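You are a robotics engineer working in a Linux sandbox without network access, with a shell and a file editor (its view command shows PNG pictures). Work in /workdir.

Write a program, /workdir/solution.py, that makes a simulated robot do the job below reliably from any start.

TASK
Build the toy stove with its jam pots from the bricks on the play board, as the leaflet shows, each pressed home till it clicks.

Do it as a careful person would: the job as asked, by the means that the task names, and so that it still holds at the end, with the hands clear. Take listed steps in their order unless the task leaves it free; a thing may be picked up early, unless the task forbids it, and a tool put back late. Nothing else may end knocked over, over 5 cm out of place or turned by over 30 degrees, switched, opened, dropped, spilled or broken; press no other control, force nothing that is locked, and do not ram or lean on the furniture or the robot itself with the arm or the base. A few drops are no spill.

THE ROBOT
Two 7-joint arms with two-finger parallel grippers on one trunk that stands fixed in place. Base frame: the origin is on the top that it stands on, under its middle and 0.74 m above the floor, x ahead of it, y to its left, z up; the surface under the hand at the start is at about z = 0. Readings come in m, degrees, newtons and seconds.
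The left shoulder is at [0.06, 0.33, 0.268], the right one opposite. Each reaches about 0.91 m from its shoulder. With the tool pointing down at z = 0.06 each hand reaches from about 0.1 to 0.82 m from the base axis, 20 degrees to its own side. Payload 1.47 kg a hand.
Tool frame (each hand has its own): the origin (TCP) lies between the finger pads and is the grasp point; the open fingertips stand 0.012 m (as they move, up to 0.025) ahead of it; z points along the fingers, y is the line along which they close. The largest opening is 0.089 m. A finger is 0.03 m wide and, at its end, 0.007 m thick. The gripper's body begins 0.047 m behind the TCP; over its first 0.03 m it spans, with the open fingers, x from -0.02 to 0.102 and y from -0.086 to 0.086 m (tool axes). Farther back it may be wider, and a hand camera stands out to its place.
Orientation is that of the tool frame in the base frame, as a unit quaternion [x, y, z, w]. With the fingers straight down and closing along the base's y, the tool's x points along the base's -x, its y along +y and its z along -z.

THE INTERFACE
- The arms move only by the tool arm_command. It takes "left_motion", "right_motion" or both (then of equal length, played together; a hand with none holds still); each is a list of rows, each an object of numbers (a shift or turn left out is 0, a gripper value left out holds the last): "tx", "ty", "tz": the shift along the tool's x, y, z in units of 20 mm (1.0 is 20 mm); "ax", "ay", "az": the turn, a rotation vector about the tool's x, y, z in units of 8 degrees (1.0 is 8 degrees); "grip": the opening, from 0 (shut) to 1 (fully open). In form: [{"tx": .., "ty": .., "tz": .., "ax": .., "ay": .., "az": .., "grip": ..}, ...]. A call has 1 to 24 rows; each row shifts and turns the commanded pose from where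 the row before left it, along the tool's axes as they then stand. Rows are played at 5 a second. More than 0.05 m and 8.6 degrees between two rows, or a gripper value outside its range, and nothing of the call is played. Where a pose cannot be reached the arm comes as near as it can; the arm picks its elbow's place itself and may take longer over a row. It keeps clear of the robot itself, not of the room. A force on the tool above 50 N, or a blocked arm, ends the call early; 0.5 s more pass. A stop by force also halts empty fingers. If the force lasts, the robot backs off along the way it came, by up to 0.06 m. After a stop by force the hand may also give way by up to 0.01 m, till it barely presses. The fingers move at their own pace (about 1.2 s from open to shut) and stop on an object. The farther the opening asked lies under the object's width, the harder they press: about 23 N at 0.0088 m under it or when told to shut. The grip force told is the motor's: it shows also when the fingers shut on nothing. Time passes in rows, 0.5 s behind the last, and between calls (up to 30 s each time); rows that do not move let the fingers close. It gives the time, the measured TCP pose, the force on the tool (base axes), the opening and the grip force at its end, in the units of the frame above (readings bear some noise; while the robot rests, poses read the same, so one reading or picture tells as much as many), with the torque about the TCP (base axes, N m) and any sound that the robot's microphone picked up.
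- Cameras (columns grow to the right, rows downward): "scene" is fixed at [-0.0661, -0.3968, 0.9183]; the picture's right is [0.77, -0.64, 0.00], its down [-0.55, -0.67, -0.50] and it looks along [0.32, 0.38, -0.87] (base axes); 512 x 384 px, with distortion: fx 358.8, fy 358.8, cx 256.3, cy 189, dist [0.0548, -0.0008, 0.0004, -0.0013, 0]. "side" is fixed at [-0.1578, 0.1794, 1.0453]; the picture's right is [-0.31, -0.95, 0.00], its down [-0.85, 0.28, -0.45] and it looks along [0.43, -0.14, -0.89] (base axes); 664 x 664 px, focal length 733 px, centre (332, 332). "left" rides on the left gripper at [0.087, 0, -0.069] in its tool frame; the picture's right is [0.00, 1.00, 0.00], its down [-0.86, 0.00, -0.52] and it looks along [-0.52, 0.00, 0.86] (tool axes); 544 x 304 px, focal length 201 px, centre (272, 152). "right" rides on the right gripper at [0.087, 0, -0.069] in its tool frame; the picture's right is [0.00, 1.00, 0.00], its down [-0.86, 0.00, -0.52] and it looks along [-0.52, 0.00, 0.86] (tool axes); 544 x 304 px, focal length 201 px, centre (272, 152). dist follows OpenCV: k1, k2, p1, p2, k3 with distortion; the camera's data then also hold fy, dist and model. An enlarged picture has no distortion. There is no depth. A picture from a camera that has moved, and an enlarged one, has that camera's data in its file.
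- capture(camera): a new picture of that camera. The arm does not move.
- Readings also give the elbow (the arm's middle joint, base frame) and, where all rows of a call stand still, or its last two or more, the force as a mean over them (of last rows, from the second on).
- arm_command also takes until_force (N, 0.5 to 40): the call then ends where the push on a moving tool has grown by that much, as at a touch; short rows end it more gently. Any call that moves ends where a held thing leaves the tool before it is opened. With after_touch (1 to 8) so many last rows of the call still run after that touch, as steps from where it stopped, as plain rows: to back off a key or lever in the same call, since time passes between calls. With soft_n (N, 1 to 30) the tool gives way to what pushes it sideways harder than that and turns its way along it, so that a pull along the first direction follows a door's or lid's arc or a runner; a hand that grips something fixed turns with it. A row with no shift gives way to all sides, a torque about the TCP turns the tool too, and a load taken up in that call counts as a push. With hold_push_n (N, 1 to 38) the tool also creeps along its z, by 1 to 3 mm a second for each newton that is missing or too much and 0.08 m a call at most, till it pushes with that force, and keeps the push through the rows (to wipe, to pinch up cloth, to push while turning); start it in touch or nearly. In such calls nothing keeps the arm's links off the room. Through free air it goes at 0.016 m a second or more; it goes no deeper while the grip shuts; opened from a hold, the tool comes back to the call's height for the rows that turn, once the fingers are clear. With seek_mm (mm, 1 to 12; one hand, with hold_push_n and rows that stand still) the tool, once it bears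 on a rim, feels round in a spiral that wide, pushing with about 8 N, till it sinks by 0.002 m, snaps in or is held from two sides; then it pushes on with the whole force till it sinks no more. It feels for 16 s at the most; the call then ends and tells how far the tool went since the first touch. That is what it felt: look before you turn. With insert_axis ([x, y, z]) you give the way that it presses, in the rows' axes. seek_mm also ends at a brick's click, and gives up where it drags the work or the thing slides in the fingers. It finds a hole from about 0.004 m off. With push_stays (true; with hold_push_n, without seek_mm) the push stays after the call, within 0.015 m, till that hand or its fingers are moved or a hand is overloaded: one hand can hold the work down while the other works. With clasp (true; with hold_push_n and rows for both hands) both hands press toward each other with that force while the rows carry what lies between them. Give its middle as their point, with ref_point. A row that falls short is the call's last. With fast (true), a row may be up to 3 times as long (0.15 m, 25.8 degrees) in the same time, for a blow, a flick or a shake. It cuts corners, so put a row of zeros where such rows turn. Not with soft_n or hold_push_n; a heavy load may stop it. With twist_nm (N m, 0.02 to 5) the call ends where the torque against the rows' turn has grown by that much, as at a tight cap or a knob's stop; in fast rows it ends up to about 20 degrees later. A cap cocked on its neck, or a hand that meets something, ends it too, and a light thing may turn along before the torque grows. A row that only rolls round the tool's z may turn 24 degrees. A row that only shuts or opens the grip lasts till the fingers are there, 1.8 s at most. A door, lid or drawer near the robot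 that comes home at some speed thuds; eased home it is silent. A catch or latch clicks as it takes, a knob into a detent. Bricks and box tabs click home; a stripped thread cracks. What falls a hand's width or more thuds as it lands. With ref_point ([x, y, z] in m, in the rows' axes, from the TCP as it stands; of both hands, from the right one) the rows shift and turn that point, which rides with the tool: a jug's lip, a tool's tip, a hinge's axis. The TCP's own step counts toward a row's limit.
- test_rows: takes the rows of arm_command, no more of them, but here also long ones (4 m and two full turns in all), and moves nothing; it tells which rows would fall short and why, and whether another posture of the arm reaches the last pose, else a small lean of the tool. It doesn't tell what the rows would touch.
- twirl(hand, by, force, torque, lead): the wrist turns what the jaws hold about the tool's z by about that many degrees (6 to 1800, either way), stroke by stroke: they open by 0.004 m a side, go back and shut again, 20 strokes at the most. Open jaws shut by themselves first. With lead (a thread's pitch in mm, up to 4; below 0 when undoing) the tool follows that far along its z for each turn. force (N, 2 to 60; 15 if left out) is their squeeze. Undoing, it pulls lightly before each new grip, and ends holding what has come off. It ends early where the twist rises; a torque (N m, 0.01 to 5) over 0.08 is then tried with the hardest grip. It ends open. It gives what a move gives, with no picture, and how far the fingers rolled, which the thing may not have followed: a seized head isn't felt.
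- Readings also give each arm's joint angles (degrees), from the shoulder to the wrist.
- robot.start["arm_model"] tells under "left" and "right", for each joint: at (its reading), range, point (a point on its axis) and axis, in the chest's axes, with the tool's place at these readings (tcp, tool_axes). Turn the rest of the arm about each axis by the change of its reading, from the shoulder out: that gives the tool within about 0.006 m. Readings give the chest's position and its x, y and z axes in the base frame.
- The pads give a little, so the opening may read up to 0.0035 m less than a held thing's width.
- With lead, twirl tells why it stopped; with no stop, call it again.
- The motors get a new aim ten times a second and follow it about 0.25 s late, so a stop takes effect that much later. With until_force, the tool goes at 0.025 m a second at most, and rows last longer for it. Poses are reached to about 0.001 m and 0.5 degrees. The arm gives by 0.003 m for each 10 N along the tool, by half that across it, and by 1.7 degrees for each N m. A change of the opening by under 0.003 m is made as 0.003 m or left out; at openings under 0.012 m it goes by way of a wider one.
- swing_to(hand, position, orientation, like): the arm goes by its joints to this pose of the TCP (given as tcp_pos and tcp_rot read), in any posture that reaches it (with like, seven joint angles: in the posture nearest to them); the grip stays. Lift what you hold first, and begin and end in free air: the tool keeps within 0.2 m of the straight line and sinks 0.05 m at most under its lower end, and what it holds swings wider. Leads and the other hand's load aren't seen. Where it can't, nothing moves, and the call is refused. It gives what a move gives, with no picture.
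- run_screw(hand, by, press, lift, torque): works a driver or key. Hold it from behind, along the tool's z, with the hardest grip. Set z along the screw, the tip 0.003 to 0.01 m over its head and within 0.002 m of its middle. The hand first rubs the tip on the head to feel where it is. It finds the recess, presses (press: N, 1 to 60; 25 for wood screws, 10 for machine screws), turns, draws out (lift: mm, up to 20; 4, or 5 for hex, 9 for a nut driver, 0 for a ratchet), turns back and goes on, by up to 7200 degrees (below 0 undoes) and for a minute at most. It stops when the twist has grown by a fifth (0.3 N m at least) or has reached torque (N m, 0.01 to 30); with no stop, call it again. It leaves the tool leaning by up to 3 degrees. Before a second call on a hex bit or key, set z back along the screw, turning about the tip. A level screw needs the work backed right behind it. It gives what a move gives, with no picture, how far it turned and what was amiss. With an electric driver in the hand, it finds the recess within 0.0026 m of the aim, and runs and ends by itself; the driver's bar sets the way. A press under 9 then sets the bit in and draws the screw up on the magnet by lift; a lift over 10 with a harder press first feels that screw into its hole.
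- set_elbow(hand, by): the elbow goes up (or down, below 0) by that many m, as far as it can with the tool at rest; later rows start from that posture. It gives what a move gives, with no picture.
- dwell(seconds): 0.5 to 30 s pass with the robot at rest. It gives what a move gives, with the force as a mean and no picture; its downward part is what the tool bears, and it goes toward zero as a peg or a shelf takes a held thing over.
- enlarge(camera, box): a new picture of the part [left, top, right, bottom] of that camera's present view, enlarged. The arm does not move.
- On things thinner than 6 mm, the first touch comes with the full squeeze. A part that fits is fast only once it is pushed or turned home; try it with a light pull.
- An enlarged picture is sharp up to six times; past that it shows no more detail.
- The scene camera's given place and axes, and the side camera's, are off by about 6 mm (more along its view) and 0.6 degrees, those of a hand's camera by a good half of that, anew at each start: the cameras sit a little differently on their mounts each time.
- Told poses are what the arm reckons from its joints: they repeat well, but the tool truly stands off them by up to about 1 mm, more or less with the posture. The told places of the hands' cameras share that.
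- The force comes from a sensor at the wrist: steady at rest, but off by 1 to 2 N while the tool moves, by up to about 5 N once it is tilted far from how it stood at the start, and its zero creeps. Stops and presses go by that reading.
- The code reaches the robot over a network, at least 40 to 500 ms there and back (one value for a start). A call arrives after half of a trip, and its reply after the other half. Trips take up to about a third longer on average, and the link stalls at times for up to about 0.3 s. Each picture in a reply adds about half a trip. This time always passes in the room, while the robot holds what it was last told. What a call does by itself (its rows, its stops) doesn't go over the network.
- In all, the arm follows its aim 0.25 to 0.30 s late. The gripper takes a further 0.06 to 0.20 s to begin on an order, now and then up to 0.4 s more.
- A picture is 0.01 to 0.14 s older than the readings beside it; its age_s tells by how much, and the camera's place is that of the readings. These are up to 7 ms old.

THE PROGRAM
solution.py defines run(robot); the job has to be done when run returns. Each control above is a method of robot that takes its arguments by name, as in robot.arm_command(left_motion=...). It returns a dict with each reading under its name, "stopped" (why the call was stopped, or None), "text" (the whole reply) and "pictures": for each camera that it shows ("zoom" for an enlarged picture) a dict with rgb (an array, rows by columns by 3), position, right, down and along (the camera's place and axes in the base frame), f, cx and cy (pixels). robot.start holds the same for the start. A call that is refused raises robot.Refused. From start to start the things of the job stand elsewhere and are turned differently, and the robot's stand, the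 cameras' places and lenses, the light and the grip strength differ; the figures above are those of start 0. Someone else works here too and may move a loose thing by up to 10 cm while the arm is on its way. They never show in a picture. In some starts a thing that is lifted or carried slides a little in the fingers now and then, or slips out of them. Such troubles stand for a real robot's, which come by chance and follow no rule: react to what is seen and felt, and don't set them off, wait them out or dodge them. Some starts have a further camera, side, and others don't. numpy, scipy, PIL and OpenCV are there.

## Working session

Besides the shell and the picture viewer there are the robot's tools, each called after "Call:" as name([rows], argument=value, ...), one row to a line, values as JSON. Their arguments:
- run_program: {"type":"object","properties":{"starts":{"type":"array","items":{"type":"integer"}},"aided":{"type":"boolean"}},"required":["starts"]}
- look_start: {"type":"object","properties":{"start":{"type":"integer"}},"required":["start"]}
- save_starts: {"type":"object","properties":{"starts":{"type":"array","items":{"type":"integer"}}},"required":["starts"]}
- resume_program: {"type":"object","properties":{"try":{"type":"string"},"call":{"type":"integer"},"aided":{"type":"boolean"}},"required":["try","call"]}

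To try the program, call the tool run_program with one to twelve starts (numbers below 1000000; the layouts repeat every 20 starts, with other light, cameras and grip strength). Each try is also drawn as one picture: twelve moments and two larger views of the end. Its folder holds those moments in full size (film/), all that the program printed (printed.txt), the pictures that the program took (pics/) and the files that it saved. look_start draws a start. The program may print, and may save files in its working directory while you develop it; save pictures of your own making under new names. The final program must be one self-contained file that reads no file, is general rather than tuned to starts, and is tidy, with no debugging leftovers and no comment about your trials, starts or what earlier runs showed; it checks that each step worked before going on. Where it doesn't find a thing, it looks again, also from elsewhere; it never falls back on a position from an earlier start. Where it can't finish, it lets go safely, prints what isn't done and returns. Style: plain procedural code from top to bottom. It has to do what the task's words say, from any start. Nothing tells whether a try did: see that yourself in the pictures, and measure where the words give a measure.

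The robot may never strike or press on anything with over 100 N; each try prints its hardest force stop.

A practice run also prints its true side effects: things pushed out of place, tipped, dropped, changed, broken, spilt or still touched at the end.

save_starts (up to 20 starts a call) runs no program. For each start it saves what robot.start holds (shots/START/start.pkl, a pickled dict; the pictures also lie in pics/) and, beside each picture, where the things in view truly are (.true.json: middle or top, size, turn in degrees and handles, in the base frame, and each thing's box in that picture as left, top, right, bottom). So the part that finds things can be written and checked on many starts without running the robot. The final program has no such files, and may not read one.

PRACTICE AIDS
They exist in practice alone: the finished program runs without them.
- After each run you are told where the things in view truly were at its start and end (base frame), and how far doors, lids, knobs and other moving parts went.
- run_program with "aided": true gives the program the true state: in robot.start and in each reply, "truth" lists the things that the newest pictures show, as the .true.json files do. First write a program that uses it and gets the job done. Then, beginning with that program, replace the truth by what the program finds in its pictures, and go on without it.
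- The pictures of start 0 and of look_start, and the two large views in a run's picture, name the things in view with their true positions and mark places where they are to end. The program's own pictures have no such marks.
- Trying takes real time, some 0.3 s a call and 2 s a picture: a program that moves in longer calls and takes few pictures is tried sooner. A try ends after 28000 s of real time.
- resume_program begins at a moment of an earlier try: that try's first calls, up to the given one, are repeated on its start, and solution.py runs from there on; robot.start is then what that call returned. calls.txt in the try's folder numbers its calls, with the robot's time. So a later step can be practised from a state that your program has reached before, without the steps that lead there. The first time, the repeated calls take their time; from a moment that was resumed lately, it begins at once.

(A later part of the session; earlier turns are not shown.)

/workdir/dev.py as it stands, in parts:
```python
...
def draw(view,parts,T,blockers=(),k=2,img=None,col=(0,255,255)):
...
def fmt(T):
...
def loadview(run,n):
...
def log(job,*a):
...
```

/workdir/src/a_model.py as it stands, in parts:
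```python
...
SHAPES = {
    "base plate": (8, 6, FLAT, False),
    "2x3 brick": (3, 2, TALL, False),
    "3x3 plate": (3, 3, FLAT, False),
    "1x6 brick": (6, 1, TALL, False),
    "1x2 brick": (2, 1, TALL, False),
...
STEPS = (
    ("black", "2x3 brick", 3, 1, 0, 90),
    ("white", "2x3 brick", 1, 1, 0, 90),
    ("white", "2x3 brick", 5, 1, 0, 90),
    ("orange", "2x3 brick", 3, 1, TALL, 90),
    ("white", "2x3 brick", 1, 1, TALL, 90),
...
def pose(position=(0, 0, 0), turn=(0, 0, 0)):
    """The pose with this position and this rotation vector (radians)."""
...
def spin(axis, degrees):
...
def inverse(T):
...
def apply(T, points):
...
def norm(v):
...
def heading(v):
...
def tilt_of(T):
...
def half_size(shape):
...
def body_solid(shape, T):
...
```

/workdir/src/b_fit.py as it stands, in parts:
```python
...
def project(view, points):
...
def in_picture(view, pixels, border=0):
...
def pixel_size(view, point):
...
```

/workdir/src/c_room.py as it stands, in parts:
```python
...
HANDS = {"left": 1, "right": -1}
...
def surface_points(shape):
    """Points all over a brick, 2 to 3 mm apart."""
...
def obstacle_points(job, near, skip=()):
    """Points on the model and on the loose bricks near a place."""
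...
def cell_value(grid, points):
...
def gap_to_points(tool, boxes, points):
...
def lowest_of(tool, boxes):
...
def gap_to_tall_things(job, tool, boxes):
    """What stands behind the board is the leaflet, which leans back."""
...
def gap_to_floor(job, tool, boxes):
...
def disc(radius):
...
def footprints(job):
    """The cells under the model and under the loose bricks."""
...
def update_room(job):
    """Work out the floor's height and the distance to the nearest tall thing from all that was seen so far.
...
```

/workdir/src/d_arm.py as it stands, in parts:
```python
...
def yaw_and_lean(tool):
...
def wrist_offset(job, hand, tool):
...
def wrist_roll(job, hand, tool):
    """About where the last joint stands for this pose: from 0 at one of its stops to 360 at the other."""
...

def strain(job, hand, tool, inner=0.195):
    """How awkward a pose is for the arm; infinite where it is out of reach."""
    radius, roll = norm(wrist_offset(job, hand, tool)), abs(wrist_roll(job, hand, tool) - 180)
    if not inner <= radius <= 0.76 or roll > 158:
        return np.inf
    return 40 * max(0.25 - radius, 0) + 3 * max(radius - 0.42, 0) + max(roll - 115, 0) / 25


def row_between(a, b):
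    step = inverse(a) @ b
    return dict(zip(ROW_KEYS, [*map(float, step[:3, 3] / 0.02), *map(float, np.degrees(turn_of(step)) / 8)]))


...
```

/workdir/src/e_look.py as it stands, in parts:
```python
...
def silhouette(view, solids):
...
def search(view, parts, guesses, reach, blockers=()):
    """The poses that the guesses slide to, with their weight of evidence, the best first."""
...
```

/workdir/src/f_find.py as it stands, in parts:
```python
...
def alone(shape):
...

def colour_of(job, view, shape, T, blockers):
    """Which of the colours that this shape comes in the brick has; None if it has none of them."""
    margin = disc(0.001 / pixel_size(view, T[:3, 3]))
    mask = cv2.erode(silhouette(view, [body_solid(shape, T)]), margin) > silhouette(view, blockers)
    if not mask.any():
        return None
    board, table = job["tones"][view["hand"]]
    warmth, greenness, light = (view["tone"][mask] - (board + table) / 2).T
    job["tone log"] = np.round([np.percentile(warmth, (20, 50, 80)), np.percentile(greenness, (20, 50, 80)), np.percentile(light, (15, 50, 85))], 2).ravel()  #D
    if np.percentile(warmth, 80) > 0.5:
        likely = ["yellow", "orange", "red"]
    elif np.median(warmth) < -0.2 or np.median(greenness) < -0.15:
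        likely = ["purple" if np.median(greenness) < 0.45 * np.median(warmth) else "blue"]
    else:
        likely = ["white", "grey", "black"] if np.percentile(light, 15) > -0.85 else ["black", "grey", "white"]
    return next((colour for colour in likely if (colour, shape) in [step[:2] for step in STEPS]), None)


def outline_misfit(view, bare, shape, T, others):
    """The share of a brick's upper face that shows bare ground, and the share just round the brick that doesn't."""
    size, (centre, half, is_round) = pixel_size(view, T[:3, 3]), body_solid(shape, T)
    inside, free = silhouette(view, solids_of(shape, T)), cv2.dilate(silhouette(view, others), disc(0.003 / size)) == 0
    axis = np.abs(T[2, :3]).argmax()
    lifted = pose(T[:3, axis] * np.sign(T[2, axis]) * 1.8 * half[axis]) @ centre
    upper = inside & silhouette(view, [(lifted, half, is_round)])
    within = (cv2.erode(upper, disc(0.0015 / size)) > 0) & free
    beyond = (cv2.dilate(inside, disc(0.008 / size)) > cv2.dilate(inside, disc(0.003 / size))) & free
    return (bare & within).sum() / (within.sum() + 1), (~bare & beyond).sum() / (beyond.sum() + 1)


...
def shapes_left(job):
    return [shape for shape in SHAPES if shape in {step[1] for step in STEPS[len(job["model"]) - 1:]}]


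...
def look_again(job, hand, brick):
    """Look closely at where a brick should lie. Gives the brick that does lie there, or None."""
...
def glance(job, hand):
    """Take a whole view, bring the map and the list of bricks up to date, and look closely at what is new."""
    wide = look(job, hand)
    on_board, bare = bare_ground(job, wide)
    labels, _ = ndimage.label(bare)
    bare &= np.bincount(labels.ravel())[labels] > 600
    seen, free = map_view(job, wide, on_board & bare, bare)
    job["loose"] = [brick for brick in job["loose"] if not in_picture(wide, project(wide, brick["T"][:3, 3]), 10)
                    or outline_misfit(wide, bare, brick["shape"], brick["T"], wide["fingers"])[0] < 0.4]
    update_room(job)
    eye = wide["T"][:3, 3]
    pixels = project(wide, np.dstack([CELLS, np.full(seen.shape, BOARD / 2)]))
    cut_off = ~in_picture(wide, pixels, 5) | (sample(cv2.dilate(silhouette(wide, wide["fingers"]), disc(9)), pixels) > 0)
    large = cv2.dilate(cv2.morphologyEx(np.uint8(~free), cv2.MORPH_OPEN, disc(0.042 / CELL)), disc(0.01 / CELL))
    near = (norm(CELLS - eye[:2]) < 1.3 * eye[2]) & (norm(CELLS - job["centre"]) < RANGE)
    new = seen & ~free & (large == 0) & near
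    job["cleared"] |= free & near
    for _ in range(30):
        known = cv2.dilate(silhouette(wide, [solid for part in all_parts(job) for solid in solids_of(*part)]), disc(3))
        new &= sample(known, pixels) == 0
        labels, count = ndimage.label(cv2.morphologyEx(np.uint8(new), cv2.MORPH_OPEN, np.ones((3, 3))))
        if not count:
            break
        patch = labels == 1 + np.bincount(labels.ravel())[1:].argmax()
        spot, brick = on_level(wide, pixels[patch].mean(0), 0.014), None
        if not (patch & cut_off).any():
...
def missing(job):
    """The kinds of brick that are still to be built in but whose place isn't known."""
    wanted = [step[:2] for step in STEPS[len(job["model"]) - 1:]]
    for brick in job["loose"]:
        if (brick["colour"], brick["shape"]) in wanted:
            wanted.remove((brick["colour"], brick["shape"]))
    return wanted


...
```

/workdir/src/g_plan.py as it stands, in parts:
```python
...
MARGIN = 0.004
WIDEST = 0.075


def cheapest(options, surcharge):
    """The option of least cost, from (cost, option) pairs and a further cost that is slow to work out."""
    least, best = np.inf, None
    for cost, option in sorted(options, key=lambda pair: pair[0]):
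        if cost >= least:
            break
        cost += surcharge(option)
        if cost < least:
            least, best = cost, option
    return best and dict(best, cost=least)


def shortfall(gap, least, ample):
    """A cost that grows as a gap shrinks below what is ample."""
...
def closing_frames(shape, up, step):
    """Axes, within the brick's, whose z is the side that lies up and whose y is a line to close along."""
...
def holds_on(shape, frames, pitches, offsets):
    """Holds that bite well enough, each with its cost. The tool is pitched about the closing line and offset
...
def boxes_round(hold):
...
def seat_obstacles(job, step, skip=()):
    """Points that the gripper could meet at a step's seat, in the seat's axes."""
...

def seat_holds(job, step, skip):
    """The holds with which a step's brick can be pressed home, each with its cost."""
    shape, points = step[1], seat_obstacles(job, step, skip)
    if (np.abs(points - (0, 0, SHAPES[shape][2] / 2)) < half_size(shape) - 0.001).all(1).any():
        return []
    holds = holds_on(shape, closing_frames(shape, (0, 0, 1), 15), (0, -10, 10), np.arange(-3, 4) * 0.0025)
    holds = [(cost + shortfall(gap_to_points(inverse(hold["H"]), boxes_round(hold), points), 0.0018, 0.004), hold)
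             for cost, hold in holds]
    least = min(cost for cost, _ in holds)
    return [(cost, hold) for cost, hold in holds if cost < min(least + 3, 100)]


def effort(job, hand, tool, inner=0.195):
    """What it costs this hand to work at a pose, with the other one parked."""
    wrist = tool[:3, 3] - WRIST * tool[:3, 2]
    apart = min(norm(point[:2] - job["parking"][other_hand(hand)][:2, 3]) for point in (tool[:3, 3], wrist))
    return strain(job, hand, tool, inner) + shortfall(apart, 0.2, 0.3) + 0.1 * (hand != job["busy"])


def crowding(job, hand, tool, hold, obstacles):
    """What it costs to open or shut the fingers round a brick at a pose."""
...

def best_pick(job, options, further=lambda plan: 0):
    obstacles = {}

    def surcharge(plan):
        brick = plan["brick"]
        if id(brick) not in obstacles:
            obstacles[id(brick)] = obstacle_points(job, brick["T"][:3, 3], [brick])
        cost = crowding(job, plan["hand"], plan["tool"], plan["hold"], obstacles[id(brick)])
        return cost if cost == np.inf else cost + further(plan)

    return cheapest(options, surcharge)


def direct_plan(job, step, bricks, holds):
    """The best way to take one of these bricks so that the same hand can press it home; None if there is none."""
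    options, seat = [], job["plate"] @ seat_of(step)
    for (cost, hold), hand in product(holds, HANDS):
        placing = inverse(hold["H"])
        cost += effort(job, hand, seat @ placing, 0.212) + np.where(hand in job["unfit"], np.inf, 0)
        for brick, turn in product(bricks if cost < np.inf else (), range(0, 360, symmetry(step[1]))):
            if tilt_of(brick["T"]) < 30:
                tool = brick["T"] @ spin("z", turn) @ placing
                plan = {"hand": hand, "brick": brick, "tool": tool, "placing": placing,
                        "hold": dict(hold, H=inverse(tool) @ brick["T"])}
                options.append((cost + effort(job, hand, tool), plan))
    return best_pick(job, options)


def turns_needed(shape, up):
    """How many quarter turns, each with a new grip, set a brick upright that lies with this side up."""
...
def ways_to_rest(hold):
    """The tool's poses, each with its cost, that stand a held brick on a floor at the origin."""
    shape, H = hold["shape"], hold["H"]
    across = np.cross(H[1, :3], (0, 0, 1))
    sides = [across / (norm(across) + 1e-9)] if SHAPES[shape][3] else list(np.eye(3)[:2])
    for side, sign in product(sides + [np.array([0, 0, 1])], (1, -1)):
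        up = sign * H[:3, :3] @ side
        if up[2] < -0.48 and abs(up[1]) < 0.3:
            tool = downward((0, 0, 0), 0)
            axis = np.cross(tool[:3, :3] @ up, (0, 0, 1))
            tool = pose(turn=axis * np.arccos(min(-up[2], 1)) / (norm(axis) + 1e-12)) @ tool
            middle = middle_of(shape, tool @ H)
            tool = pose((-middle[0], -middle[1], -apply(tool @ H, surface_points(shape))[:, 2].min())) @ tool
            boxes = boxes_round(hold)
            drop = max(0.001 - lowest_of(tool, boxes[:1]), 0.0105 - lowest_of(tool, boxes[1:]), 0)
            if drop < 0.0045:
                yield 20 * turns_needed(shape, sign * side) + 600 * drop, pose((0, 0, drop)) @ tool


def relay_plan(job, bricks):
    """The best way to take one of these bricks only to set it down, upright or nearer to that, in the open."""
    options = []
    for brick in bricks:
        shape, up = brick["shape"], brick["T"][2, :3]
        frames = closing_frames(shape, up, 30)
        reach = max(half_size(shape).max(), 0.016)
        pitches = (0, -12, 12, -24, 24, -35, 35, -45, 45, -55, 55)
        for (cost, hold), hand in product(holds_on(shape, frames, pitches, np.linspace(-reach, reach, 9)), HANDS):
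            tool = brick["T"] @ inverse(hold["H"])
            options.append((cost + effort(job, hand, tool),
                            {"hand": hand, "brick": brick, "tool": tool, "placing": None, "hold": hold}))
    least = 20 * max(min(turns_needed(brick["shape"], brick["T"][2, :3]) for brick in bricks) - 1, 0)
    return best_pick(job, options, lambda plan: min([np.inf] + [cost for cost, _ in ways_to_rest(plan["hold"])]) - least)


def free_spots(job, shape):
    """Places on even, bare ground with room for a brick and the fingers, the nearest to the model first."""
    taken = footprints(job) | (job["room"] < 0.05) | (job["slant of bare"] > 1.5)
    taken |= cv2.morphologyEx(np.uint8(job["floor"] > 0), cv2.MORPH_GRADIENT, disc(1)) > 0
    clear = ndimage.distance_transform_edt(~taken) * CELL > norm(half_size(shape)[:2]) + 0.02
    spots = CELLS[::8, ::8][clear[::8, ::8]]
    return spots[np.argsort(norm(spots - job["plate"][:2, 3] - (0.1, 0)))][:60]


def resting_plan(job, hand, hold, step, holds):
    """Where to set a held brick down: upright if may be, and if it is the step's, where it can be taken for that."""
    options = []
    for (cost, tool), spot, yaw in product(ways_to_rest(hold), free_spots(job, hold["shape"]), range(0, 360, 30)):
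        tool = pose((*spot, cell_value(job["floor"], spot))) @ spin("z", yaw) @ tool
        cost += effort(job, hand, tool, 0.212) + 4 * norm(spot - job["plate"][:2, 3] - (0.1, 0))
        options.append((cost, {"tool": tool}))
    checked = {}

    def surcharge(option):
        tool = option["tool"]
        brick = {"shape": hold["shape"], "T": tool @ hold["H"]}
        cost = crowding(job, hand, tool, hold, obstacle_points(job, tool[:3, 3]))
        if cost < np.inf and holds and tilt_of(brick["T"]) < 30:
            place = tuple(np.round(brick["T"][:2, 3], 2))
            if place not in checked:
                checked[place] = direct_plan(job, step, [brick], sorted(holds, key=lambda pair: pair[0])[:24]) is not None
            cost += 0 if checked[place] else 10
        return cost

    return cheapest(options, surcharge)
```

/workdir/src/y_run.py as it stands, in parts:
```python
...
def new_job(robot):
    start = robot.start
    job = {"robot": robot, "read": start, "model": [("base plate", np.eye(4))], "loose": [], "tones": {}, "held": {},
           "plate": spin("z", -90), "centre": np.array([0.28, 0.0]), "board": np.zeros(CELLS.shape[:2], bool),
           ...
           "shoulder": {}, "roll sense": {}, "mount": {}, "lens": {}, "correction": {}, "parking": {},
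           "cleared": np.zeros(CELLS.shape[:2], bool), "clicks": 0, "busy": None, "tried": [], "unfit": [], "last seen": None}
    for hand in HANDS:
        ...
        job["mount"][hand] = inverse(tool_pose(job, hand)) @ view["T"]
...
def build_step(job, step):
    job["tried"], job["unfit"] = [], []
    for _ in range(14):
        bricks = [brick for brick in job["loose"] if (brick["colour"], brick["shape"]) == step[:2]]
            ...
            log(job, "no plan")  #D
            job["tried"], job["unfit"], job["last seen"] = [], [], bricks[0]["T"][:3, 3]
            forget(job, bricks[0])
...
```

```bash
cd /workdir && cat > t4.py <<'E'
from dev import *
import collections
TR=json.load(open('truth.json'))
rows=collections.defaultdict(list)
for f in sorted(glob.glob('runs/01[012]*/log.txt')):
    run=f.split('/')[1]; s=int(run.split('start')[1])%20; n=None
    for l in open(f):
        m=re.search(r'picture (\d+)',l)
        if m: n=int(m.group(1))
        m=re.search(r'found (\w+) (.*?) \[(.*?)\] \[(.*?)\].*\[(.*?)\]',l)
        if not m or m.group(2)!='2x3 brick': continue
        p=np.array(m.group(3).split(),float)/1000; e=np.array(m.group(4).split(),float)
        t=min(TR[str(s)][1:],key=lambda t:norm(p[:2]-t['centre'][:2]))
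        if norm(p[:2]-t['centre'][:2])>0.015 or 'orange' in t['name']: continue
        T=pose(p,Rotation.from_euler('xyz',e,degrees=True).as_rotvec())
        v,j=loadview(run,n); size=pixel_size(v,p)
        inside=silhouette(v,[body_solid('2x3 brick',T)])
        mask=cv2.erode(inside,disc(0.001/size))>silhouette(v,v['fingers'])
        ring=(cv2.dilate(inside,disc(0.02/size))>cv2.dilate(inside,disc(0.004/size)))&(silhouette(v,v['fingers'])==0)
        L=v['tone'][...,2]
        rows[t['name']].append((np.percentile(L[mask],(15,30,50,85))-np.median(L[ring]),run,n))
for k,v in rows.items():
    a=np.array([x[0] for x in v]); print(k,len(v)); print(' min',a.min(0).round(2),'max',a.max(0).round(2))
    for x in sorted(v,key=lambda x:x[0][1])[:3]+sorted(v,key=lambda x:x[0][1])[-3:]: print('   ',x[0].round(2),x[1:])
E
python3 t4.py
```

```text
white two-by-three brick 59
 min [-0.75 -0.65 -0.51 -0.19] max [0.12 0.18 0.24 0.36]
    [-0.75 -0.65 -0.51 -0.19] ('012_start0', 42)
    [-0.52 -0.48 -0.46  0.16] ('012_start0', 58)
    [-0.67 -0.43 -0.1   0.16] ('012_start0', 41)
    [-0.09  0.09  0.22  0.29] ('011_start15', 17)
    [-0.03  0.09  0.15  0.28] ('011_start11', 17)
    [0.12 0.18 0.21 0.31] ('011_start11', 12)
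black two-by-three brick 15
 min [-2.24 -1.96 -1.71 -1.5 ] max [-1.33 -1.17 -1.06 -0.89]
    [-2.24 -1.96 -1.71 -1.25] ('011_start15', 19)
    [-2.05 -1.8  -1.68 -1.31] ('012_start0', 35)
    [-1.93 -1.73 -1.63 -1.5 ] ('011_start7', 16)
    [-1.65 -1.46 -1.37 -1.13] ('011_start12', 10)
    [-1.52 -1.39 -1.3  -1.17] ('011_start13', 16)
    [-1.33 -1.17 -1.06 -0.89] ('011_start3', 16)
```

```bash
cd /workdir && cat > t5.py <<'E'
from dev import *
job=pickle.load(open('runs/011_start8/job.pkl','rb'))
b=[b for b in job['loose'] if b['colour']=='yellow'][0]
print(fmt(b['T']), b['T'][2,:3], apply(b['T'],surface_points(b['shape']))[:,2].min())
shape,up=b['shape'],b['T'][2,:3]
frames=closing_frames(shape,up,30)
reach=0.016
pitches = (0, -12, 12, -24, 24, -35, 35, -45, 45, -55, 55)
n=0
obs=obstacle_points(job,b['T'][:3,3],[b])
for cost,hold in holds_on(shape,frames,pitches,np.linspace(-reach,reach,9)):
    w=[c for c,_ in ways_to_rest(hold)]
    if w and min(w)<15:
        tool=b['T']@inverse(hold['H'])
        y,lean=yaw_and_lean(tool)
        bx=boxes_round(hold)
        print('%.1f'%cost,np.round(w,1),'yaw %.0f lean %.0f'%(y,np.degrees(norm(lean))),[round(effort(job,h,tool),1) for h in HANDS],'floor %.1f low %.1f tall %.1f'%(1000*gap_to_floor(job,tool,bx),1000*lowest_of(tool,bx[1:]),1000*gap_to_tall_things(job,tool,bx)), crowding(job,'left',tool,hold,obs))
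E
python3 t5.py
```

```text
[508.28 117.56   7.87] rv [89.98 -0.44 63.42] [0.00772417 0.99997013 0.00028303] 0.0
8.5 [20  0] yaw 154 lean 35 [np.float64(0.9), np.float64(0.9)] floor 1.2 low 15.9 tall 0.0 inf
6.6 [20  0] yaw 154 lean 35 [np.float64(0.8), np.float64(0.9)] floor 1.2 low 15.9 tall 0.0 inf
8.4 [20  0] yaw 154 lean 35 [np.float64(0.8), np.float64(0.9)] floor 4.4 low 19.1 tall 0.0 inf
5.6 [20.   0.9] yaw 154 lean 35 [np.float64(0.8), np.float64(0.8)] floor 1.2 low 15.9 tall 0.0 inf
6.4 [20.   0.9] yaw 154 lean 35 [np.float64(0.8), np.float64(0.8)] floor 4.4 low 19.1 tall 0.0 inf
9.0 [20.   0.9] yaw 154 lean 35 [np.float64(0.8), np.float64(0.8)] floor 7.9 low 22.6 tall 0.0 inf
8.4 [0] yaw 154 lean 45 [np.float64(1.0), np.float64(0.9)] floor 1.2 low -3.8 tall 0.0 inf
6.8 [0] yaw 154 lean 45 [np.float64(0.9), np.float64(0.9)] floor 1.2 low -3.8 tall 0.0 inf
7.6 [0] yaw 154 lean 45 [np.float64(0.9), np.float64(0.9)] floor 4.4 low -0.6 tall 0.0 inf
10.4 [0] yaw 154 lean 45 [np.float64(0.9), np.float64(0.9)] floor 7.9 low 2.9 tall 0.0 inf
6.5 [2.3] yaw 154 lean 45 [np.float64(0.9), np.float64(0.9)] floor 1.2 low -3.8 tall 0.0 inf
7.0 [2.3] yaw 154 lean 45 [np.float64(0.9), np.float64(0.9)] floor 4.4 low -0.6 tall 0.0 inf
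8.4 [2.3] yaw 154 lean 45 [np.float64(0.9), np.float64(0.9)] floor 7.9 low 2.9 tall 0.0 inf
10.3 [0] yaw 154 lean 55 [np.float64(1.0), np.float64(1.0)] floor 1.2 low -25.0 tall 0.0 inf
7.8 [0] yaw 154 lean 55 [np.float64(1.0), np.float64(1.0)] floor 1.2 low -25.0 tall 0.0 inf
8.6 [0] yaw 154 lean 55 [np.float64(1.0), np.float64(1.0)] floor 4.4 low -21.8 tall 0.0 inf
10.7 [0] yaw 154 lean 55 [np.float64(1.0), np.float64(1.0)] floor 7.9 low -18.3 tall 0.0 inf
7.3 [1.1] yaw 154 lean 55 [np.float64(1.0), np.float64(1.0)] floor 1.2 low -25.0 tall 0.0 inf
7.8 [1.1] yaw 154 lean 55 [np.float64(1.0), np.float64(1.0)] floor 4.4 low -21.8 tall 0.0 inf
9.4 [1.1] yaw 154 lean 55 [np.float64(1.0), np.float64(1.0)] floor 7.9 low -18.3 tall 0.0 inf
7.3 [20.   1.1] yaw -26 lean 55 [inf, np.float64(1.4)] floor 1.2 low 11.5 tall 0.0 inf
7.8 [20.   1.1] yaw -26 lean 55 [inf, np.float64(1.4)] floor 4.4 low 14.7 tall 0.0 inf
9.4 [20.   1.1] yaw -26 lean 55 [inf, np.float64(1.4)] floor 7.9 low 18.2 tall 0.0 inf
7.8 [20  0] yaw -26 lean 55 [inf, np.float64(1.4)] floor 1.2 low 11.5 tall 0.0 inf
8.6 [20  0] yaw -26 lean 55 [inf, np.float64(1.4)] floor 4.4 low 14.7 tall 0.0 inf
10.7 [20  0] yaw -26 lean 55 [inf, np.float64(1.4)] floor 7.9 low 18.2 tall 0.0 inf
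10.3 [20  0] yaw -26 lean 55 [inf, np.float64(1.4)] floor 1.2 low 11.5 tall 0.0 inf
```

```bash
cd /workdir && python3 - <<'E'
import re
def sub(f,a,b,n=1):
    s=open(f).read(); assert s.count(a)>=1,(f,a); open(f,'w').write(s.replace(a,b) if n==0 else s.replace(a,b,n))
# colour
s=open('src/f_find.py').read()
a=s.index('def colour_of'); b=s.index('def outline_misfit')
s=s[:a]+'''def kinds_left(job):
    return [step[:2] for step in STEPS[len(job["model"]) - 1:]]


def kind_of(brick):
    return brick["colour"], brick["shape"]


def colour_of(job, view, shape, T, blockers):
    """Which of the colours that this shape is still wanted in the brick has; None if it has none of them.
    Its light is judged against the ground just round it, which shares its shadow."""
    size, inside, free = pixel_size(view, T[:3, 3]), silhouette(view, [body_solid(shape, T)]), silhouette(view, blockers) == 0
    mask = (cv2.erode(inside, disc(0.001 / size)) > 0) & free
    around = (cv2.dilate(inside, disc(0.02 / size)) > cv2.dilate(inside, disc(0.004 / size))) & free
    if not mask.any() or not around.any():
        return None
    board, table = job["tones"][view["hand"]]
    warmth, greenness, _ = (view["tone"][mask] - (board + table) / 2).T
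    light = np.percentile(view["tone"][..., 2][mask], (50, 85)).mean() - np.median(view["tone"][..., 2][around])
    job["tone log"] = np.round([*np.percentile(warmth, (50, 80)), np.median(greenness), light], 2)  #D
    if np.percentile(warmth, 80) > 0.62:
        likely = ["yellow", "orange", "red"]
    elif np.median(warmth) < -0.2 or np.median(greenness) < -0.15:
        likely = ["purple" if np.median(greenness) < 0.45 * np.median(warmth) else "blue"]
    else:
        likely = ["white", "grey", "black"] if light > -0.67 else ["black", "grey", "white"]
    return next((colour for colour in likely if (colour, shape) in kinds_left(job)), None)


'''+s[b:]
s=s.replace('''    return [shape for shape in SHAPES if shape in {step[1] for step in STEPS[len(job["model"]) - 1:]}]''','''    return [shape for shape in SHAPES if shape in [kind[1] for kind in kinds_left(job)]]''')
s=s.replace('''    wanted = [step[:2] for step in STEPS[len(job["model"]) - 1:]]
    for brick in job["loose"]:
        if (brick["colour"], brick["shape"]) in wanted:
            wanted.remove((brick["colour"], brick["shape"]))
''','''    wanted = kinds_left(job)
    for brick in job["loose"]:
        if kind_of(brick) in wanted:
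            wanted.remove(kind_of(brick))
''')
s=s.replace('''    job["loose"] = [brick for brick in job["loose"] if not in_picture(wide, project(wide, brick["T"][:3, 3]), 10)
                    or outline_misfit(wide, bare, brick["shape"], brick["T"], wide["fingers"])[0] < 0.4]
    update_room(job)
    eye = wide["T"][:3, 3]
''','''    eye = wide["T"][:3, 3]
    for brick in job["loose"]:
        if norm(brick["T"][:2, 3] - eye[:2]) < eye[2] and in_picture(wide, project(wide, brick["T"][:3, 3]), 25) \\
                and outline_misfit(wide, bare, brick["shape"], brick["T"], wide["fingers"])[0] > 0.4:
            log(job, "  gone?", kind_of(brick))  #D
            look_again(job, hand, brick)
    update_room(job)
''')
open('src/f_find.py','w').write(s)
E
grep -n 'brick\["colour"\], brick\["shape"\]\|seen\["colour"\]\|hold\["colour"\]' src/*.py
```

```text
src/f_find.py:17:    return brick["colour"], brick["shape"]
src/f_find.py:158:    log(job, "  found", brick["colour"], brick["shape"], fmt(brick["T"]), "raw z %.1f" % (1000 * brick.get("raw", brick["T"])[2, 3]), "m %.2f" % brick.get("merit", 0), brick.get("tone"))  #D
src/h_hand.py:39:    if (seen["colour"], seen["shape"]) != (brick["colour"], brick["shape"]) \
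src/h_hand.py:50:            job["last seen"], job["held"][hand] = seen["T"][:3, 3], dict(hold, colour=seen["colour"])
src/h_hand.py:221:        plan = resting_plan(job, hand, hold, step, holds if step and step[:2] == (hold["colour"], hold["shape"]) else ())
src/h_hand.py:233:            brick = {"colour": hold["colour"], "shape": hold["shape"], "T": T}
src/y_run.py:57:    return [brick for brick in job["loose"] if (brick["colour"], brick["shape"]) != step[:2]
src/y_run.py:64:        bricks = [brick for brick in job["loose"] if (brick["colour"], brick["shape"]) == step[:2]]
src/y_run.py:67:            if not hunt(job, lambda: step[:2] in [(brick["colour"], brick["shape"]) for brick in job["loose"]]):
```

```bash
cd /workdir && python3 - <<'E'
def sub(f,a,b):
    s=open(f).read(); assert s.count(a)==1,(f,a,s.count(a)); open(f,'w').write(s.replace(a,b))
def between(f,a,b,new):
    s=open(f).read(); i=s.index(a); j=s.index(b,i) if b else len(s); open(f,'w').write(s[:i]+new+s[j:])
sub('src/f_find.py','np.percentile(warmth, 80) > 0.62','np.percentile(warmth, 80) > 0.7')
between('src/d_arm.py','def strain','def row_between','''def strain(job, hand, tool, inner=0.195):
    """How awkward a pose is for the arm; infinite where it is out of reach or the camera post is in the arm's way."""
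    shoulder, offset = job["shoulder"][hand], wrist_offset(job, hand, tool)
    radius, roll = norm(offset), abs(wrist_roll(job, hand, tool) - 180)
    from_post = norm(shoulder + offset * np.clip(-shoulder @ offset / (radius ** 2 + 1e-9), 0, 1))
    if not inner <= radius <= 0.76 or roll > 158 or from_post < 0.105:
        return np.inf
    return 40 * max(0.25 - radius, 0) + 3 * max(radius - 0.42, 0) + max(roll - 115, 0) / 25 + 30 * max(0.16 - from_post, 0)


''')
between('src/g_plan.py','def seat_holds','def effort','''def seat_holds(job, step, skip):
    """The better holds with which a step's brick can be pressed home, each with its cost, the best first."""
    shape, points, holds = step[1], seat_obstacles(job, step, skip), []
    if (np.abs(points - (0, 0, SHAPES[shape][2] / 2)) < half_size(shape) - 0.001).all(1).any():
        return []
    for frame in closing_frames(shape, (0, 0, 1), 15):
        holds += by_cost((cost + shortfall(gap_to_points(inverse(hold["H"]), boxes_round(hold), points), 0.0018, 0.004), hold)
                         for cost, hold in holds_on(shape, [frame], (0, -10, 10), np.arange(-3, 4) * 0.0025))[:8]
    return [(cost, hold) for cost, hold in by_cost(holds) if cost < min(cost for cost, _ in holds) + 3]


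''')
sub('src/g_plan.py','''def cheapest(options, surcharge):''','''def by_cost(options):
    """The (cost, option) pairs that are possible at all, the cheapest first."""
    return sorted((pair for pair in options if pair[0] < np.inf), key=lambda pair: pair[0])


def cheapest(options, surcharge):''')
sub('src/g_plan.py','for cost, option in sorted(options, key=lambda pair: pair[0]):','for cost, option in by_cost(options):')
between('src/g_plan.py','def best_pick','def direct_plan','''def best_pick(job, options):
    obstacles = {}

    def surcharge(plan):
        brick = plan["brick"]
        if id(brick) not in obstacles:
            obstacles[id(brick)] = obstacle_points(job, brick["T"][:3, 3], [brick])
        return crowding(job, plan["hand"], plan["tool"], plan["hold"], obstacles[id(brick)])

    return cheapest(options, surcharge)


''')
sub('src/g_plan.py','''        cost += effort(job, hand, seat @ placing, 0.212) + np.where(hand in job["unfit"], np.inf, 0)
''','''        cost += effort(job, hand, seat @ placing, 0.212)
''')
between('src/g_plan.py','def relay_plan','def free_spots','''def side_up(brick):
    """The direction, in a brick's axes, that lies nearest to the vertical."""
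    up = brick["T"][2, :3]
    if np.abs(up).argmax() == 2:
        return 0, 0, np.sign(up[2])
    step = 5 if SHAPES[brick["shape"]][3] else 90
    return tuple(np.round(spin("z", step * round(heading(up) / step))[:3, 0], 3))


@lru_cache
def relay_holds(shape, up):
    """The holds on a brick that lies with this side up. Their cost includes that of the turns still needed after."""
    reach, pitches = max(half_size(shape).max(), 0.016), (0, -12, 12, -24, 24, -35, 35, -45, 45, -55, 55)
    holds = holds_on(shape, closing_frames(shape, up, 30), pitches, np.linspace(-reach, reach, 9))
    if turns_needed(shape, up) == 0:
        return by_cost(holds)
    return by_cost((cost + min([np.inf] + [rest for rest, _ in ways_to_rest(hold)]), hold) for cost, hold in holds)


def relay_plan(job, bricks, must_turn=False):
    """The best way to take one of these bricks only to set it down, upright or nearer to that, in the open."""
    options = []
    for brick, hand in product(bricks, HANDS):
        limit = TURN_COST * turns_needed(brick["shape"], side_up(brick)) if must_turn else np.inf
        for cost, hold in relay_holds(brick["shape"], side_up(brick)):
            if cost < limit:
                tool = brick["T"] @ inverse(hold["H"])
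                options.append((cost + effort(job, hand, tool),
                                {"hand": hand, "brick": brick, "tool": tool, "placing": None, "hold": dict(hold)}))
    return best_pick(job, options)


''')
sub('src/g_plan.py','yield 20 * turns_needed','yield TURN_COST * turns_needed')
sub('src/g_plan.py','WIDEST = 0.075\n','WIDEST = 0.075\nTURN_COST = 30\n')
between('src/g_plan.py','def resting_plan',None,'''def resting_plan(job, hand, hold, step, holds):
    """Where to set a held brick down: upright if may be, and so that it can be taken again for its next turn
    or, with one of these holds, for the step."""
    options = []
    for (cost, tool), spot, yaw in product(ways_to_rest(hold), free_spots(job, hold["shape"]), range(0, 360, 30)):
        tool = pose((*spot, cell_value(job["floor"], spot))) @ spin("z", yaw) @ tool
        cost += effort(job, hand, tool, 0.212) + 4 * norm(spot - job["plate"][:2, 3] - (0.1, 0))
        options.append((cost, {"tool": tool}))

    def surcharge(option):
        tool = option["tool"]
        brick = {"shape": hold["shape"], "T": tool @ hold["H"]}
        cost = crowding(job, hand, tool, hold, obstacle_points(job, tool[:3, 3]))
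        if cost == np.inf or not holds:
            return cost
        onward = direct_plan(job, step, [brick], holds[:8]) if tilt_of(brick["T"]) < 30 else relay_plan(job, [brick], True)
        return cost + (10 if onward is None else 0)

    return cheapest(by_cost(options)[:150], surcharge)
''')
sub('src/y_run.py','''    job["tried"], job["unfit"] = [], []
    for''','''    job["tried"] = []
    for''')
sub('src/y_run.py','job["tried"], job["unfit"], job["last seen"] = [], [], bricks','job["tried"], job["last seen"] = [], bricks')
sub('src/y_run.py',' "unfit": [],','')
E
time python3 simplan.py -v runs/011_start8
```

```text
runs/011_start8
   ('black', '2x3 brick') l c2.2 at [0.25 0.16] lean 0 roll 166 r 0.26 | holds 32 place [-0.  -0.  31.4] yaw 90 0.3s
   ('white', '2x3 brick') l c2.2 at [0.45 0.21] lean 0 roll 284 r 0.41 | holds 16 place [ 0.   2.5 31.4] yaw 90 0.4s
   ('white', '2x3 brick') l c2.2 at [0.33 0.37] lean 7 roll 138 r 0.28 | holds 16 place [-0.  -2.5 31.4] yaw 90 0.6s
   ('orange', '2x3 brick') l c2.0 at [0.43 0.14] lean 0 roll 153 r 0.42 | holds 32 place [-0.  -0.  31.4] yaw 90 0.1s
   ('white', '2x3 brick') l c2.2 at [0.32 0.47] lean 0 roll 163 r 0.30 | holds 16 place [ 0.   2.5 31.4] yaw 90 0.2s
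   ('white', '2x3 brick') r c2.4 at [ 0.42 -0.11] lean 0 roll 109 r 0.43 | holds 16 place [-0.  -2.5 31.4] yaw -90 0.3s
   ('grey', '3x3 plate') r c4.4 at [ 0.29 -0.2 ] lean 0 roll 120 r 0.26 | holds 16 place [-0.   0.  24.7] yaw -0 0.1s
   ('grey', '3x3 plate') r c4.4 at [ 0.44 -0.21] lean 0 roll 124 r 0.40 | holds 16 place [-0.   0.  24.7] yaw -0 0.1s
   ('white', '1x6 brick') r c2.0 at [ 0.21 -0.11] lean 0 roll 155 r 0.26 | holds 16 place [-0.   0.  32.9] yaw -0 0.1s
   ('purple', 'round brick') r c7.1 at [ 0.25 -0.39] lean 0 roll 228 r 0.20 | holds 30 place [-0.  -2.5 32.7] yaw 90 1.4s
   ('blue', 'round brick') l c5.2 at [0.12 0.17] lean 10 roll 187 r 0.21 | holds 30 place [-0.  -0.7 35. ] yaw -90 1.9s
   ('red', 'round plate') r c5.0 at [ 0.34 -0.37] lean 0 roll 267 r 0.28 | holds 70 place [-1.9 -7.2 26.1] yaw 75 0.3s
   ('blue', 'round brick') RELAY l c6.0 at [0.01 0.22] lean 24 roll 169 r 0.21 -> [398.  28.   6.] rv [   0.    0. -120.] c0.2 1.5s 0.1s
   ('blue', 'round brick') l c2.1 at [0.4  0.03] lean 0 roll 132 r 0.45 | holds 192 place [ 0.  -0.  35.3] yaw 120 0.9s
   ('yellow', '1x2 brick') RELAY r c35.5 at [0.5  0.12] lean 0 roll 288 r 0.63 -> [366.     5.6   13.75] rv [90.  0.  0.] c30.2 0.8s 0.9s
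   ('yellow', '1x2 brick') RELAY r c6.7 at [ 0.37 -0.02] lean 35 roll 61 r 0.35 -> [366.    -4.     7.56] rv [  0.   0. 180.] c1.0 0.3s 0.2s
   ('yellow', '1x2 brick') r c4.0 at [ 0.37 -0.  ] lean 10 roll 129 r 0.42 | holds 20 place [-0.7  0.  37.7] yaw -0 0.3s
   ('black', 'round plate') RELAY r c7.4 at [ 0.1 -0.2] lean 24 roll 183 r 0.23 -> [398.  -4.   6.] rv [   0.   -0. -120.] c0.2 0.5s 0.1s
   ('black', 'round plate') r c2.8 at [ 0.4 -0. ] lean 0 roll 136 r 0.47 | holds 112 place [-0.   0.  26.1] yaw -60 0.2s
   ('red', 'small round brick') l c3.9 at [0.22 0.2 ] lean 10 roll 175 r 0.24 | holds 46 place [ 4.8 -4.8 31.7] yaw 135 17.9s
   time 29.4
real	0m30.099s
user	0m24.097s
sys	0m5.962s
```

```bash
cd /workdir && cat > ed.py <<'E'
def sub(f,a,b):
    f='/workdir/src/'+f
    s=open(f).read(); assert s.count(a)==1,(f,a,s.count(a)); open(f,'w').write(s.replace(a,b))
def between(f,a,b,new):
    f='/workdir/src/'+f
    s=open(f).read(); i=s.index(a); j=s.index(b,i) if b else len(s); open(f,'w').write(s[:i]+new+s[j:])
E
python3 - <<'E'
from ed import *
between('c_room.py','def gap_to_points','def points_on','''def gap_to_points(tool, boxes, points):
    x, y, z = tool[:3, :3].T @ (points - tool[:3, 3]).T
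    y, gap = np.abs(y), 0.02
    for low, high in boxes:
        near = (z > low[2] - gap) & (z < high[2] + gap) & (y > low[1] - gap) & (y < high[1] + gap)
        local = np.column_stack([x[near], y[near], z[near]])
        gap = norm(np.maximum(np.maximum(low - local, local - high), 0)).min(initial=gap)
    return gap


''')
E
time python3 simplan.py runs/011_start* 2>&1 | cut -c1-170
```

```text
runs/011_start11
   ('black', '2x3 brick') RELAY l c2.1 at [0.22 0.61] lean 0 roll 131 r 0.33 -> [334. 188.   6.] rv [   0.    0. -120.] c0.1 0.4s 0.1s
   ('black', '2x3 brick') r c3.4 at [0.33 0.19] lean 0 roll 178 r 0.59 | holds 32 place [-0.   0.  32.7] yaw -0 0.1s
   ('white', '2x3 brick') r c6.9 at [0.24 0.35] lean 0 roll 94 r 0.70 | holds 16 place [ 0.   2.5 31.4] yaw -90 0.1s
   ('grey', '3x3 plate') r c8.1 at [0.08 0.13] lean 10 roll 281 r 0.47 | holds 16 place [ 4.1  0.  26.9] yaw -0 0.1s
   ('yellow', '1x2 brick') r c16.9 at [0.17 0.39] lean 10 roll 204 r 0.69 | holds 20 place [ 0.  11.8 35. ] yaw 90 0.1s
   time 5.8
runs/011_start12
   ('black', '2x3 brick') RELAY r c5.4 at [0.5  0.18] lean 3 roll 309 r 0.67 -> [398.  28.   6.] rv [   0.    0. -150.] c0.3 0.4s 0.1s
   ('black', '2x3 brick') r c2.3 at [0.4  0.03] lean 0 roll 73 r 0.49 | holds 32 place [ 0.   0.  31.4] yaw -90 0.1s
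   ('white', '1x6 brick') RELAY r c5.1 at [ 0.2  -0.26] lean 17 roll 166 r 0.23 -> [398.  28.   6.] rv [  0.   0. 120.] c0.3 0.2s 0.1s
   ('white', '1x6 brick') l c2.3 at [0.4  0.03] lean 0 roll 162 r 0.45 | holds 16 place [ 0.  -0.  32.9] yaw 180 0.0s
   time 5.8
runs/011_start13
   ('black', '2x3 brick') RELAY l c5.2 at [0.13 0.44] lean 24 roll 196 r 0.22 -> [398. 188.   6.] rv [ 0. -0. 60.] c0.3 0.3s 0.1s
   ('black', '2x3 brick') l c3.2 at [0.4  0.19] lean 0 roll 173 r 0.37 | holds 32 place [-0.  -0.  31.4] yaw 90 0.1s
   ('white', '2x3 brick') RELAY l c6.4 at [0.51 0.44] lean 33 roll 185 r 0.33 -> [398. 188.   6.] rv [0. 0. 0.] c0.3 0.4s 0.1s
   ('white', '2x3 brick') l c2.8 at [0.4  0.19] lean 0 roll 292 r 0.37 | holds 16 place [-0.  -2.5 31.4] yaw 90 0.1s
   time 6.1
runs/011_start14
   ('grey', '3x3 plate') NO PLAN 16 ['[258.79 -74.3    0.  ] rv [ 0.    0.   35.43]']
   ('blue', 'round brick') RELAY l c4.4 at [-0.    0.47] lean 24 roll 179 r 0.26 -> [334.  60.   6.] rv [ 0. -0. -0.] c0.2 1.3s 0.1s
   ('blue', 'round brick') l c2.0 at [0.33 0.06] lean 0 roll 255 r 0.38 | holds 192 place [ 0.  -0.  35.3] yaw 120 0.6s
   ('yellow', '1x2 brick') RELAY l c4.9 at [0.08 0.46] lean 24 roll 196 r 0.23 -> [334.  60.   6.] rv [ 0. -0. 60.] c0.2 0.4s 0.1s
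   ('yellow', '1x2 brick') l c4.0 at [0.33 0.06] lean 10 roll 278 r 0.38 | holds 20 place [-0.7  0.  37.7] yaw 180 0.1s
   time 7.4
runs/011_start15
   ('black', '2x3 brick') RELAY l c5.5 at [0.04 0.43] lean 35 roll 176 r 0.25 -> [430.  60.   6.] rv [ 0. -0. 90.] c0.5 0.3s 0.2s
   ('black', '2x3 brick') l c2.4 at [0.43 0.06] lean 0 roll 216 r 0.46 | holds 32 place [-0.  -0.  31.4] yaw 90 0.1s
   ('white', '2x3 brick') RELAY r c4.4 at [0.5  0.17] lean 3 roll 294 r 0.68 -> [366.  60.   6.] rv [   0.    0. -150.] c0.6 0.4s 0.1s
   ('white', '2x3 brick') r c2.6 at [0.37 0.06] lean 0 roll 248 r 0.49 | holds 16 place [-0.  -2.5 31.4] yaw -90 0.1s
   ('purple', 'round brick') RELAY l c6.0 at [0.1  0.02] lean 24 roll 278 r 0.28 -> [398. 220.   6.] rv [   0.   -0. -150.] c0.3 1.1s 0.1s
   ('purple', 'round brick') l c2.5 at [0.4  0.22] lean 0 roll 138 r 0.35 | holds 30 place [-0.  -2.5 32.7] yaw -90 0.6s
   time 7.3
runs/011_start16
   ('red', 'round plate') RELAY r c9.5 at [ 0.07 -0.22] lean 24 roll 157 r 0.20 -> [398.  28.   6.] rv [ -0.  -0. -30.] c0.3 0.5s 0.1s
   ('red', 'round plate') l c4.7 at [0.4  0.03] lean 0 roll 282 r 0.45 | holds 70 place [ 0.  0. 26.] yaw -90 0.3s
   time 6.2
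runs/011_start19
   ('white', '2x3 brick') l c7.2 at [0.51 0.13] lean 12 roll 28 r 0.54 | holds 16 place [-0.  -7.5 31.4] yaw 90 0.1s
   ('grey', '3x3 plate') RELAY l c6.3 at [ 0.49 -0.2 ] lean 9 roll 70 r 0.71 -> [398. -68.   6.] rv [   0.    0. -120.] c0.4 0.2s 0.1s
   ('grey', '3x3 plate') r c4.6 at [ 0.4  -0.07] lean 0 roll 202 r 0.43 | holds 16 place [-0.   0.  24.7] yaw -0 0.1s
   ('grey', '3x3 plate') r c7.8 at [ 0.22 -0.3 ] lean 10 roll 183 r 0.21 | holds 16 place [-4.1  0.  26.9] yaw -0 0.1s
   ('blue', 'round brick') RELAY l c4.2 at [0.23 0.35] lean 12 roll 171 r 0.23 -> [398. -68.   6.] rv [-0. -0. 90.] c0.4 1.0s 0.1s
   ('blue', 'round brick') r c2.2 at [ 0.4  -0.07] lean 0 roll 82 r 0.43 | holds 192 place [-0.  -0.  35.3] yaw 30 0.6s
   ('yellow', '1x2 brick') RELAY l c5.1 at [0.59 0.17] lean 24 roll 259 r 0.57 -> [366. -68.   6.] rv [ -0.   0. 150.] c0.3 0.4s 0.1s
   ('yellow', '1x2 brick') r c4.2 at [ 0.37 -0.07] lean 10 roll 104 r 0.39 | holds 20 place [-0.7  0.  37.7] yaw -0 0.1s
   ('black', 'round plate') RELAY r c6.4 at [ 0.17 -0.45] lean 12 roll 208 r 0.21 -> [ 398. -100.    6.] rv [ -0.  -0. -30.] c0.1 0.3s 0.1s
   ('black', 'round plate') r c2.6 at [ 0.4 -0.1] lean 0 roll 236 r 0.41 | holds 112 place [-0.   0.  26.1] yaw -60 0.3s
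   time 7.4
runs/011_start3
   ('black', '2x3 brick') RELAY l c4.3 at [0.21 0.37] lean 24 roll 163 r 0.25 -> [366. 252.   6.] rv [-0.  0. 60.] c0.4 0.3s 0.1s
   ('black', '2x3 brick') l c2.0 at [0.37 0.25] lean 0 roll 164 r 0.32 | holds 32 place [-0.  -0.  31.4] yaw 90 0.1s
   ('white', '1x6 brick') RELAY l c5.9 at [0.13 0.05] lean 12 roll 303 r 0.25 -> [398. 252.   6.] rv [   0.   -0. -120.] c0.4 0.2s 0.1s
   ('white', '1x6 brick') l c2.0 at [0.4  0.25] lean 0 roll 73 r 0.35 | holds 16 place [ 0.  -0.  32.9] yaw 180 0.0s
   ('red', 'round plate') r c6.6 at [ 0.28 -0.19] lean 9 roll 217 r 0.26 | holds 70 place [-1.6 -2.8 28.3] yaw -120 0.2s
   ('blue', 'round brick') RELAY l c6.2 at [0.08 0.43] lean 35 roll 180 r 0.25 -> [398. 220.   6.] rv [ 0. -0. -0.] c0.3 1.0s 0.2s
   ('blue', 'round brick') l c2.0 at [0.4  0.22] lean 0 roll 138 r 0.36 | holds 192 place [ 0.  -0.  35.3] yaw 120 0.6s
   time 6.8
runs/011_start6
   ('black', '2x3 brick') RELAY l c4.3 at [0.08 0.48] lean 24 roll 177 r 0.25 -> [398. 156.   6.] rv [ 0. -0. 60.] c0.1 0.3s 0.1s
   ('black', '2x3 brick') l c2.0 at [0.4  0.16] lean 0 roll 177 r 0.38 | holds 32 place [-0.  -0.  31.4] yaw 90 0.1s
   time 5.2
runs/011_start7
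   ('orange', '2x3 brick') l c7.7 at [0.51 0.36] lean 8 roll 27 r 0.49 | holds 32 place [ 5.  -0.  32.7] yaw 180 0.1s
   ('white', '1x6 brick') RELAY r c4.3 at [0.11 0.15] lean 24 roll 76 r 0.45 -> [398. 188.   6.] rv [  0.   0. 120.] c0.8 0.2s 0.1s
   ('white', '1x6 brick') l c2.9 at [0.4  0.19] lean 0 roll 143 r 0.37 | holds 16 place [ 0.  -0.  32.9] yaw 180 0.0s
   ('red', 'round plate') RELAY r c9.2 at [0.08 0.05] lean 24 roll 136 r 0.44 -> [398. 252.   6.] rv [  0.  -0. -90.] c0.7 0.3s 0.1s
   ('red', 'round plate') l c5.4 at [0.4  0.25] lean 10 roll 165 r 0.39 | holds 70 place [-1.6 -2.8 28.3] yaw -120 0.2s
   ('yellow', '1x2 brick') l c7.0 at [0.18 0.49] lean 5 roll 165 r 0.22 | holds 20 place [ 0.  11.8 31.5] yaw -90 0.1s
   ('black', 'round plate') RELAY r c5.9 at [ 0.11 -0.05] lean 12 roll 70 r 0.26 -> [398. 220.   6.] rv [-0. -0.  0.] c0.8 0.4s 0.1s
   ('black', 'round plate') l c3.7 at [0.4  0.22] lean 0 roll 153 r 0.36 | holds 112 place [ 0. -0. 26.] yaw 135 0.2s
   time 5.8
runs/011_start8
   ('purple', 'round brick') r c7.1 at [ 0.25 -0.39] lean 0 roll 228 r 0.20 | holds 30 place [-0.  -2.5 32.7] yaw 90 0.6s
   ('blue', 'round brick') RELAY l c6.0 at [0.01 0.22] lean 24 roll 169 r 0.21 -> [398.  28.   6.] rv [   0.    0. -120.] c0.2 0.9s 0.1s
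   ('blue', 'round brick') l c2.1 at [0.4  0.03] lean 0 roll 132 r 0.45 | holds 192 place [ 0.  -0.  35.3] yaw 120 0.6s
   ('yellow', '1x2 brick') RELAY r c35.5 at [0.5  0.12] lean 0 roll 288 r 0.63 -> [366.     5.6   13.75] rv [90.  0.  0.] c30.2 0.6s 0.2s
   ('yellow', '1x2 brick') RELAY r c6.7 at [ 0.37 -0.02] lean 35 roll 61 r 0.35 -> [366.    -4.     7.56] rv [  0.   0. 180.] c1.0 0.2s 0.2s
   ('yellow', '1x2 brick') r c4.0 at [ 0.37 -0.  ] lean 10 roll 129 r 0.42 | holds 20 place [-0.7  0.  37.7] yaw -0 0.1s
   ('black', 'round plate') RELAY r c7.4 at [ 0.1 -0.2] lean 24 roll 183 r 0.23 -> [398.  -4.   6.] rv [   0.   -0. -120.] c0.2 0.3s 0.1s
   ('black', 'round plate') r c2.8 at [ 0.4 -0. ] lean 0 roll 136 r 0.47 | holds 112 place [-0.   0.  26.1] yaw -60 0.3s
   time 7.6
runs/011_start9
   ('grey', '3x3 plate') RELAY r c9.5 at [ 0.07 -0.15] lean 24 roll 130 r 0.22 -> [398. -36.   6.] rv [ -0.  -0. -60.] c0.2 0.1s 0.1s
   ('grey', '3x3 plate') r c4.5 at [ 0.4  -0.04] lean 0 roll 259 r 0.45 | holds 16 place [-0.   0.  24.7] yaw -0 0.0s
   time 5.2
real	1m17.281s
user	1m16.832s
sys	0m0.135s
```

```bash
cd /workdir && cat showmap.py && cat > t5.py <<'E'
from dev import *
job=pickle.load(open('runs/011_start14/job.pkl','rb'))
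b=[b for b in job['loose'] if b['colour']=='grey' and abs(b['T'][0,3]-0.2588)<0.002][0]
print(job['plate'][:3,3])
for y in np.arange(-0.13,-0.02,0.008): print(''.join('#' if cell_value(job['floor'],(x,y))>0 else ('o' if cell_value(footprints(job),(x,y)) else '.') for x in np.arange(0.2,0.34,0.004)))
TR=json.load(open('truth.json'))
print([t for t in TR['14'] if 'three-by-three' in t['name']])
n=None
for l in open('runs/011_start14/log.txt'):
    m=re.search(r'picture (\d+)',l)
    if m: n=int(m.group(1))
    if 'found grey' in l: print(n,l); 
    if 'found grey' in l and '258' in l:
        v,j=loadview('011_start14',n); cv2.imwrite('v/a.png',draw(v,alone('3x3 plate'),b['T'],k=1))
E
python3 t5.py
```

```text
from dev import *
import os
ims=[]
for run in sys.argv[1:]:
    if not os.path.exists(f'{run}/job.pkl'): continue
    j=pickle.load(open(f'{run}/job.pkl','rb'))
    im=np.full(CELLS.shape[:2]+(3,),255,'u1')
    im[np.isinf(j['slant of seen'])]=(200,200,200)
    im[j['slant of bare']>j['slant of seen']+0.25]=(0,200,255)
    im[j['floor']>0]=(255,200,150)
    im[j['room']==0]=(0,0,200)
    im[footprints(j)]=(0,0,0)
    im=im[::-1,::-1].copy(); im=cv2.resize(im,None,fx=SC if 'SC' in dir() else 1,fy=1,interpolation=cv2.INTER_NEAREST)
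    cv2.putText(im,run.split('start')[1],(3,15),0,0.5,(0,0,0)); ims.append(im)
grid(ims,3)
[0.22657509 0.10898763 0.006     ]
###################################
###################################
###################################
###################################
###################################
###################################
###################################
###################################
###################################
###################################
###################################
###################################
###################################
###################################
[{'name': 'dark grey three-by-three building plate', 'centre': [0.387, -0.129, 0.011], 'yaw': 35.0, 'tilt': 0}, {'name': 'dark grey three-by-three building plate', 'centre': [0.26, -0.073, 0.011], 'yaw': 35.0, 'tilt': 0}]
37  155.5   found grey 3x3 plate [ 385.4 -129.5    6. ] [ 0.  0. 35.] raw z 5.6 m 0.83 [-0.08 -0.04 -0.01 -0.04 -0.03 -0.02 -1.5  -1.   -0.84]

38  155.5   found grey 3x3 plate [258.4 -73.8   6. ] [ 0.   0.  35.2] raw z 5.9 m 0.86 [-0.1  -0.05 -0.02 -0.03 -0.02 -0.01 -1.14 -0.54 -0.35]

62  287.2   found grey 3x3 plate [258.8 -74.3   0. ] [ 0.   0.  35.4] raw z 2.8 m 0.55 [-0.17 -0.14 -0.08 -0.06 -0.05 -0.04 -0.86 -0.49 -0.16]
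```

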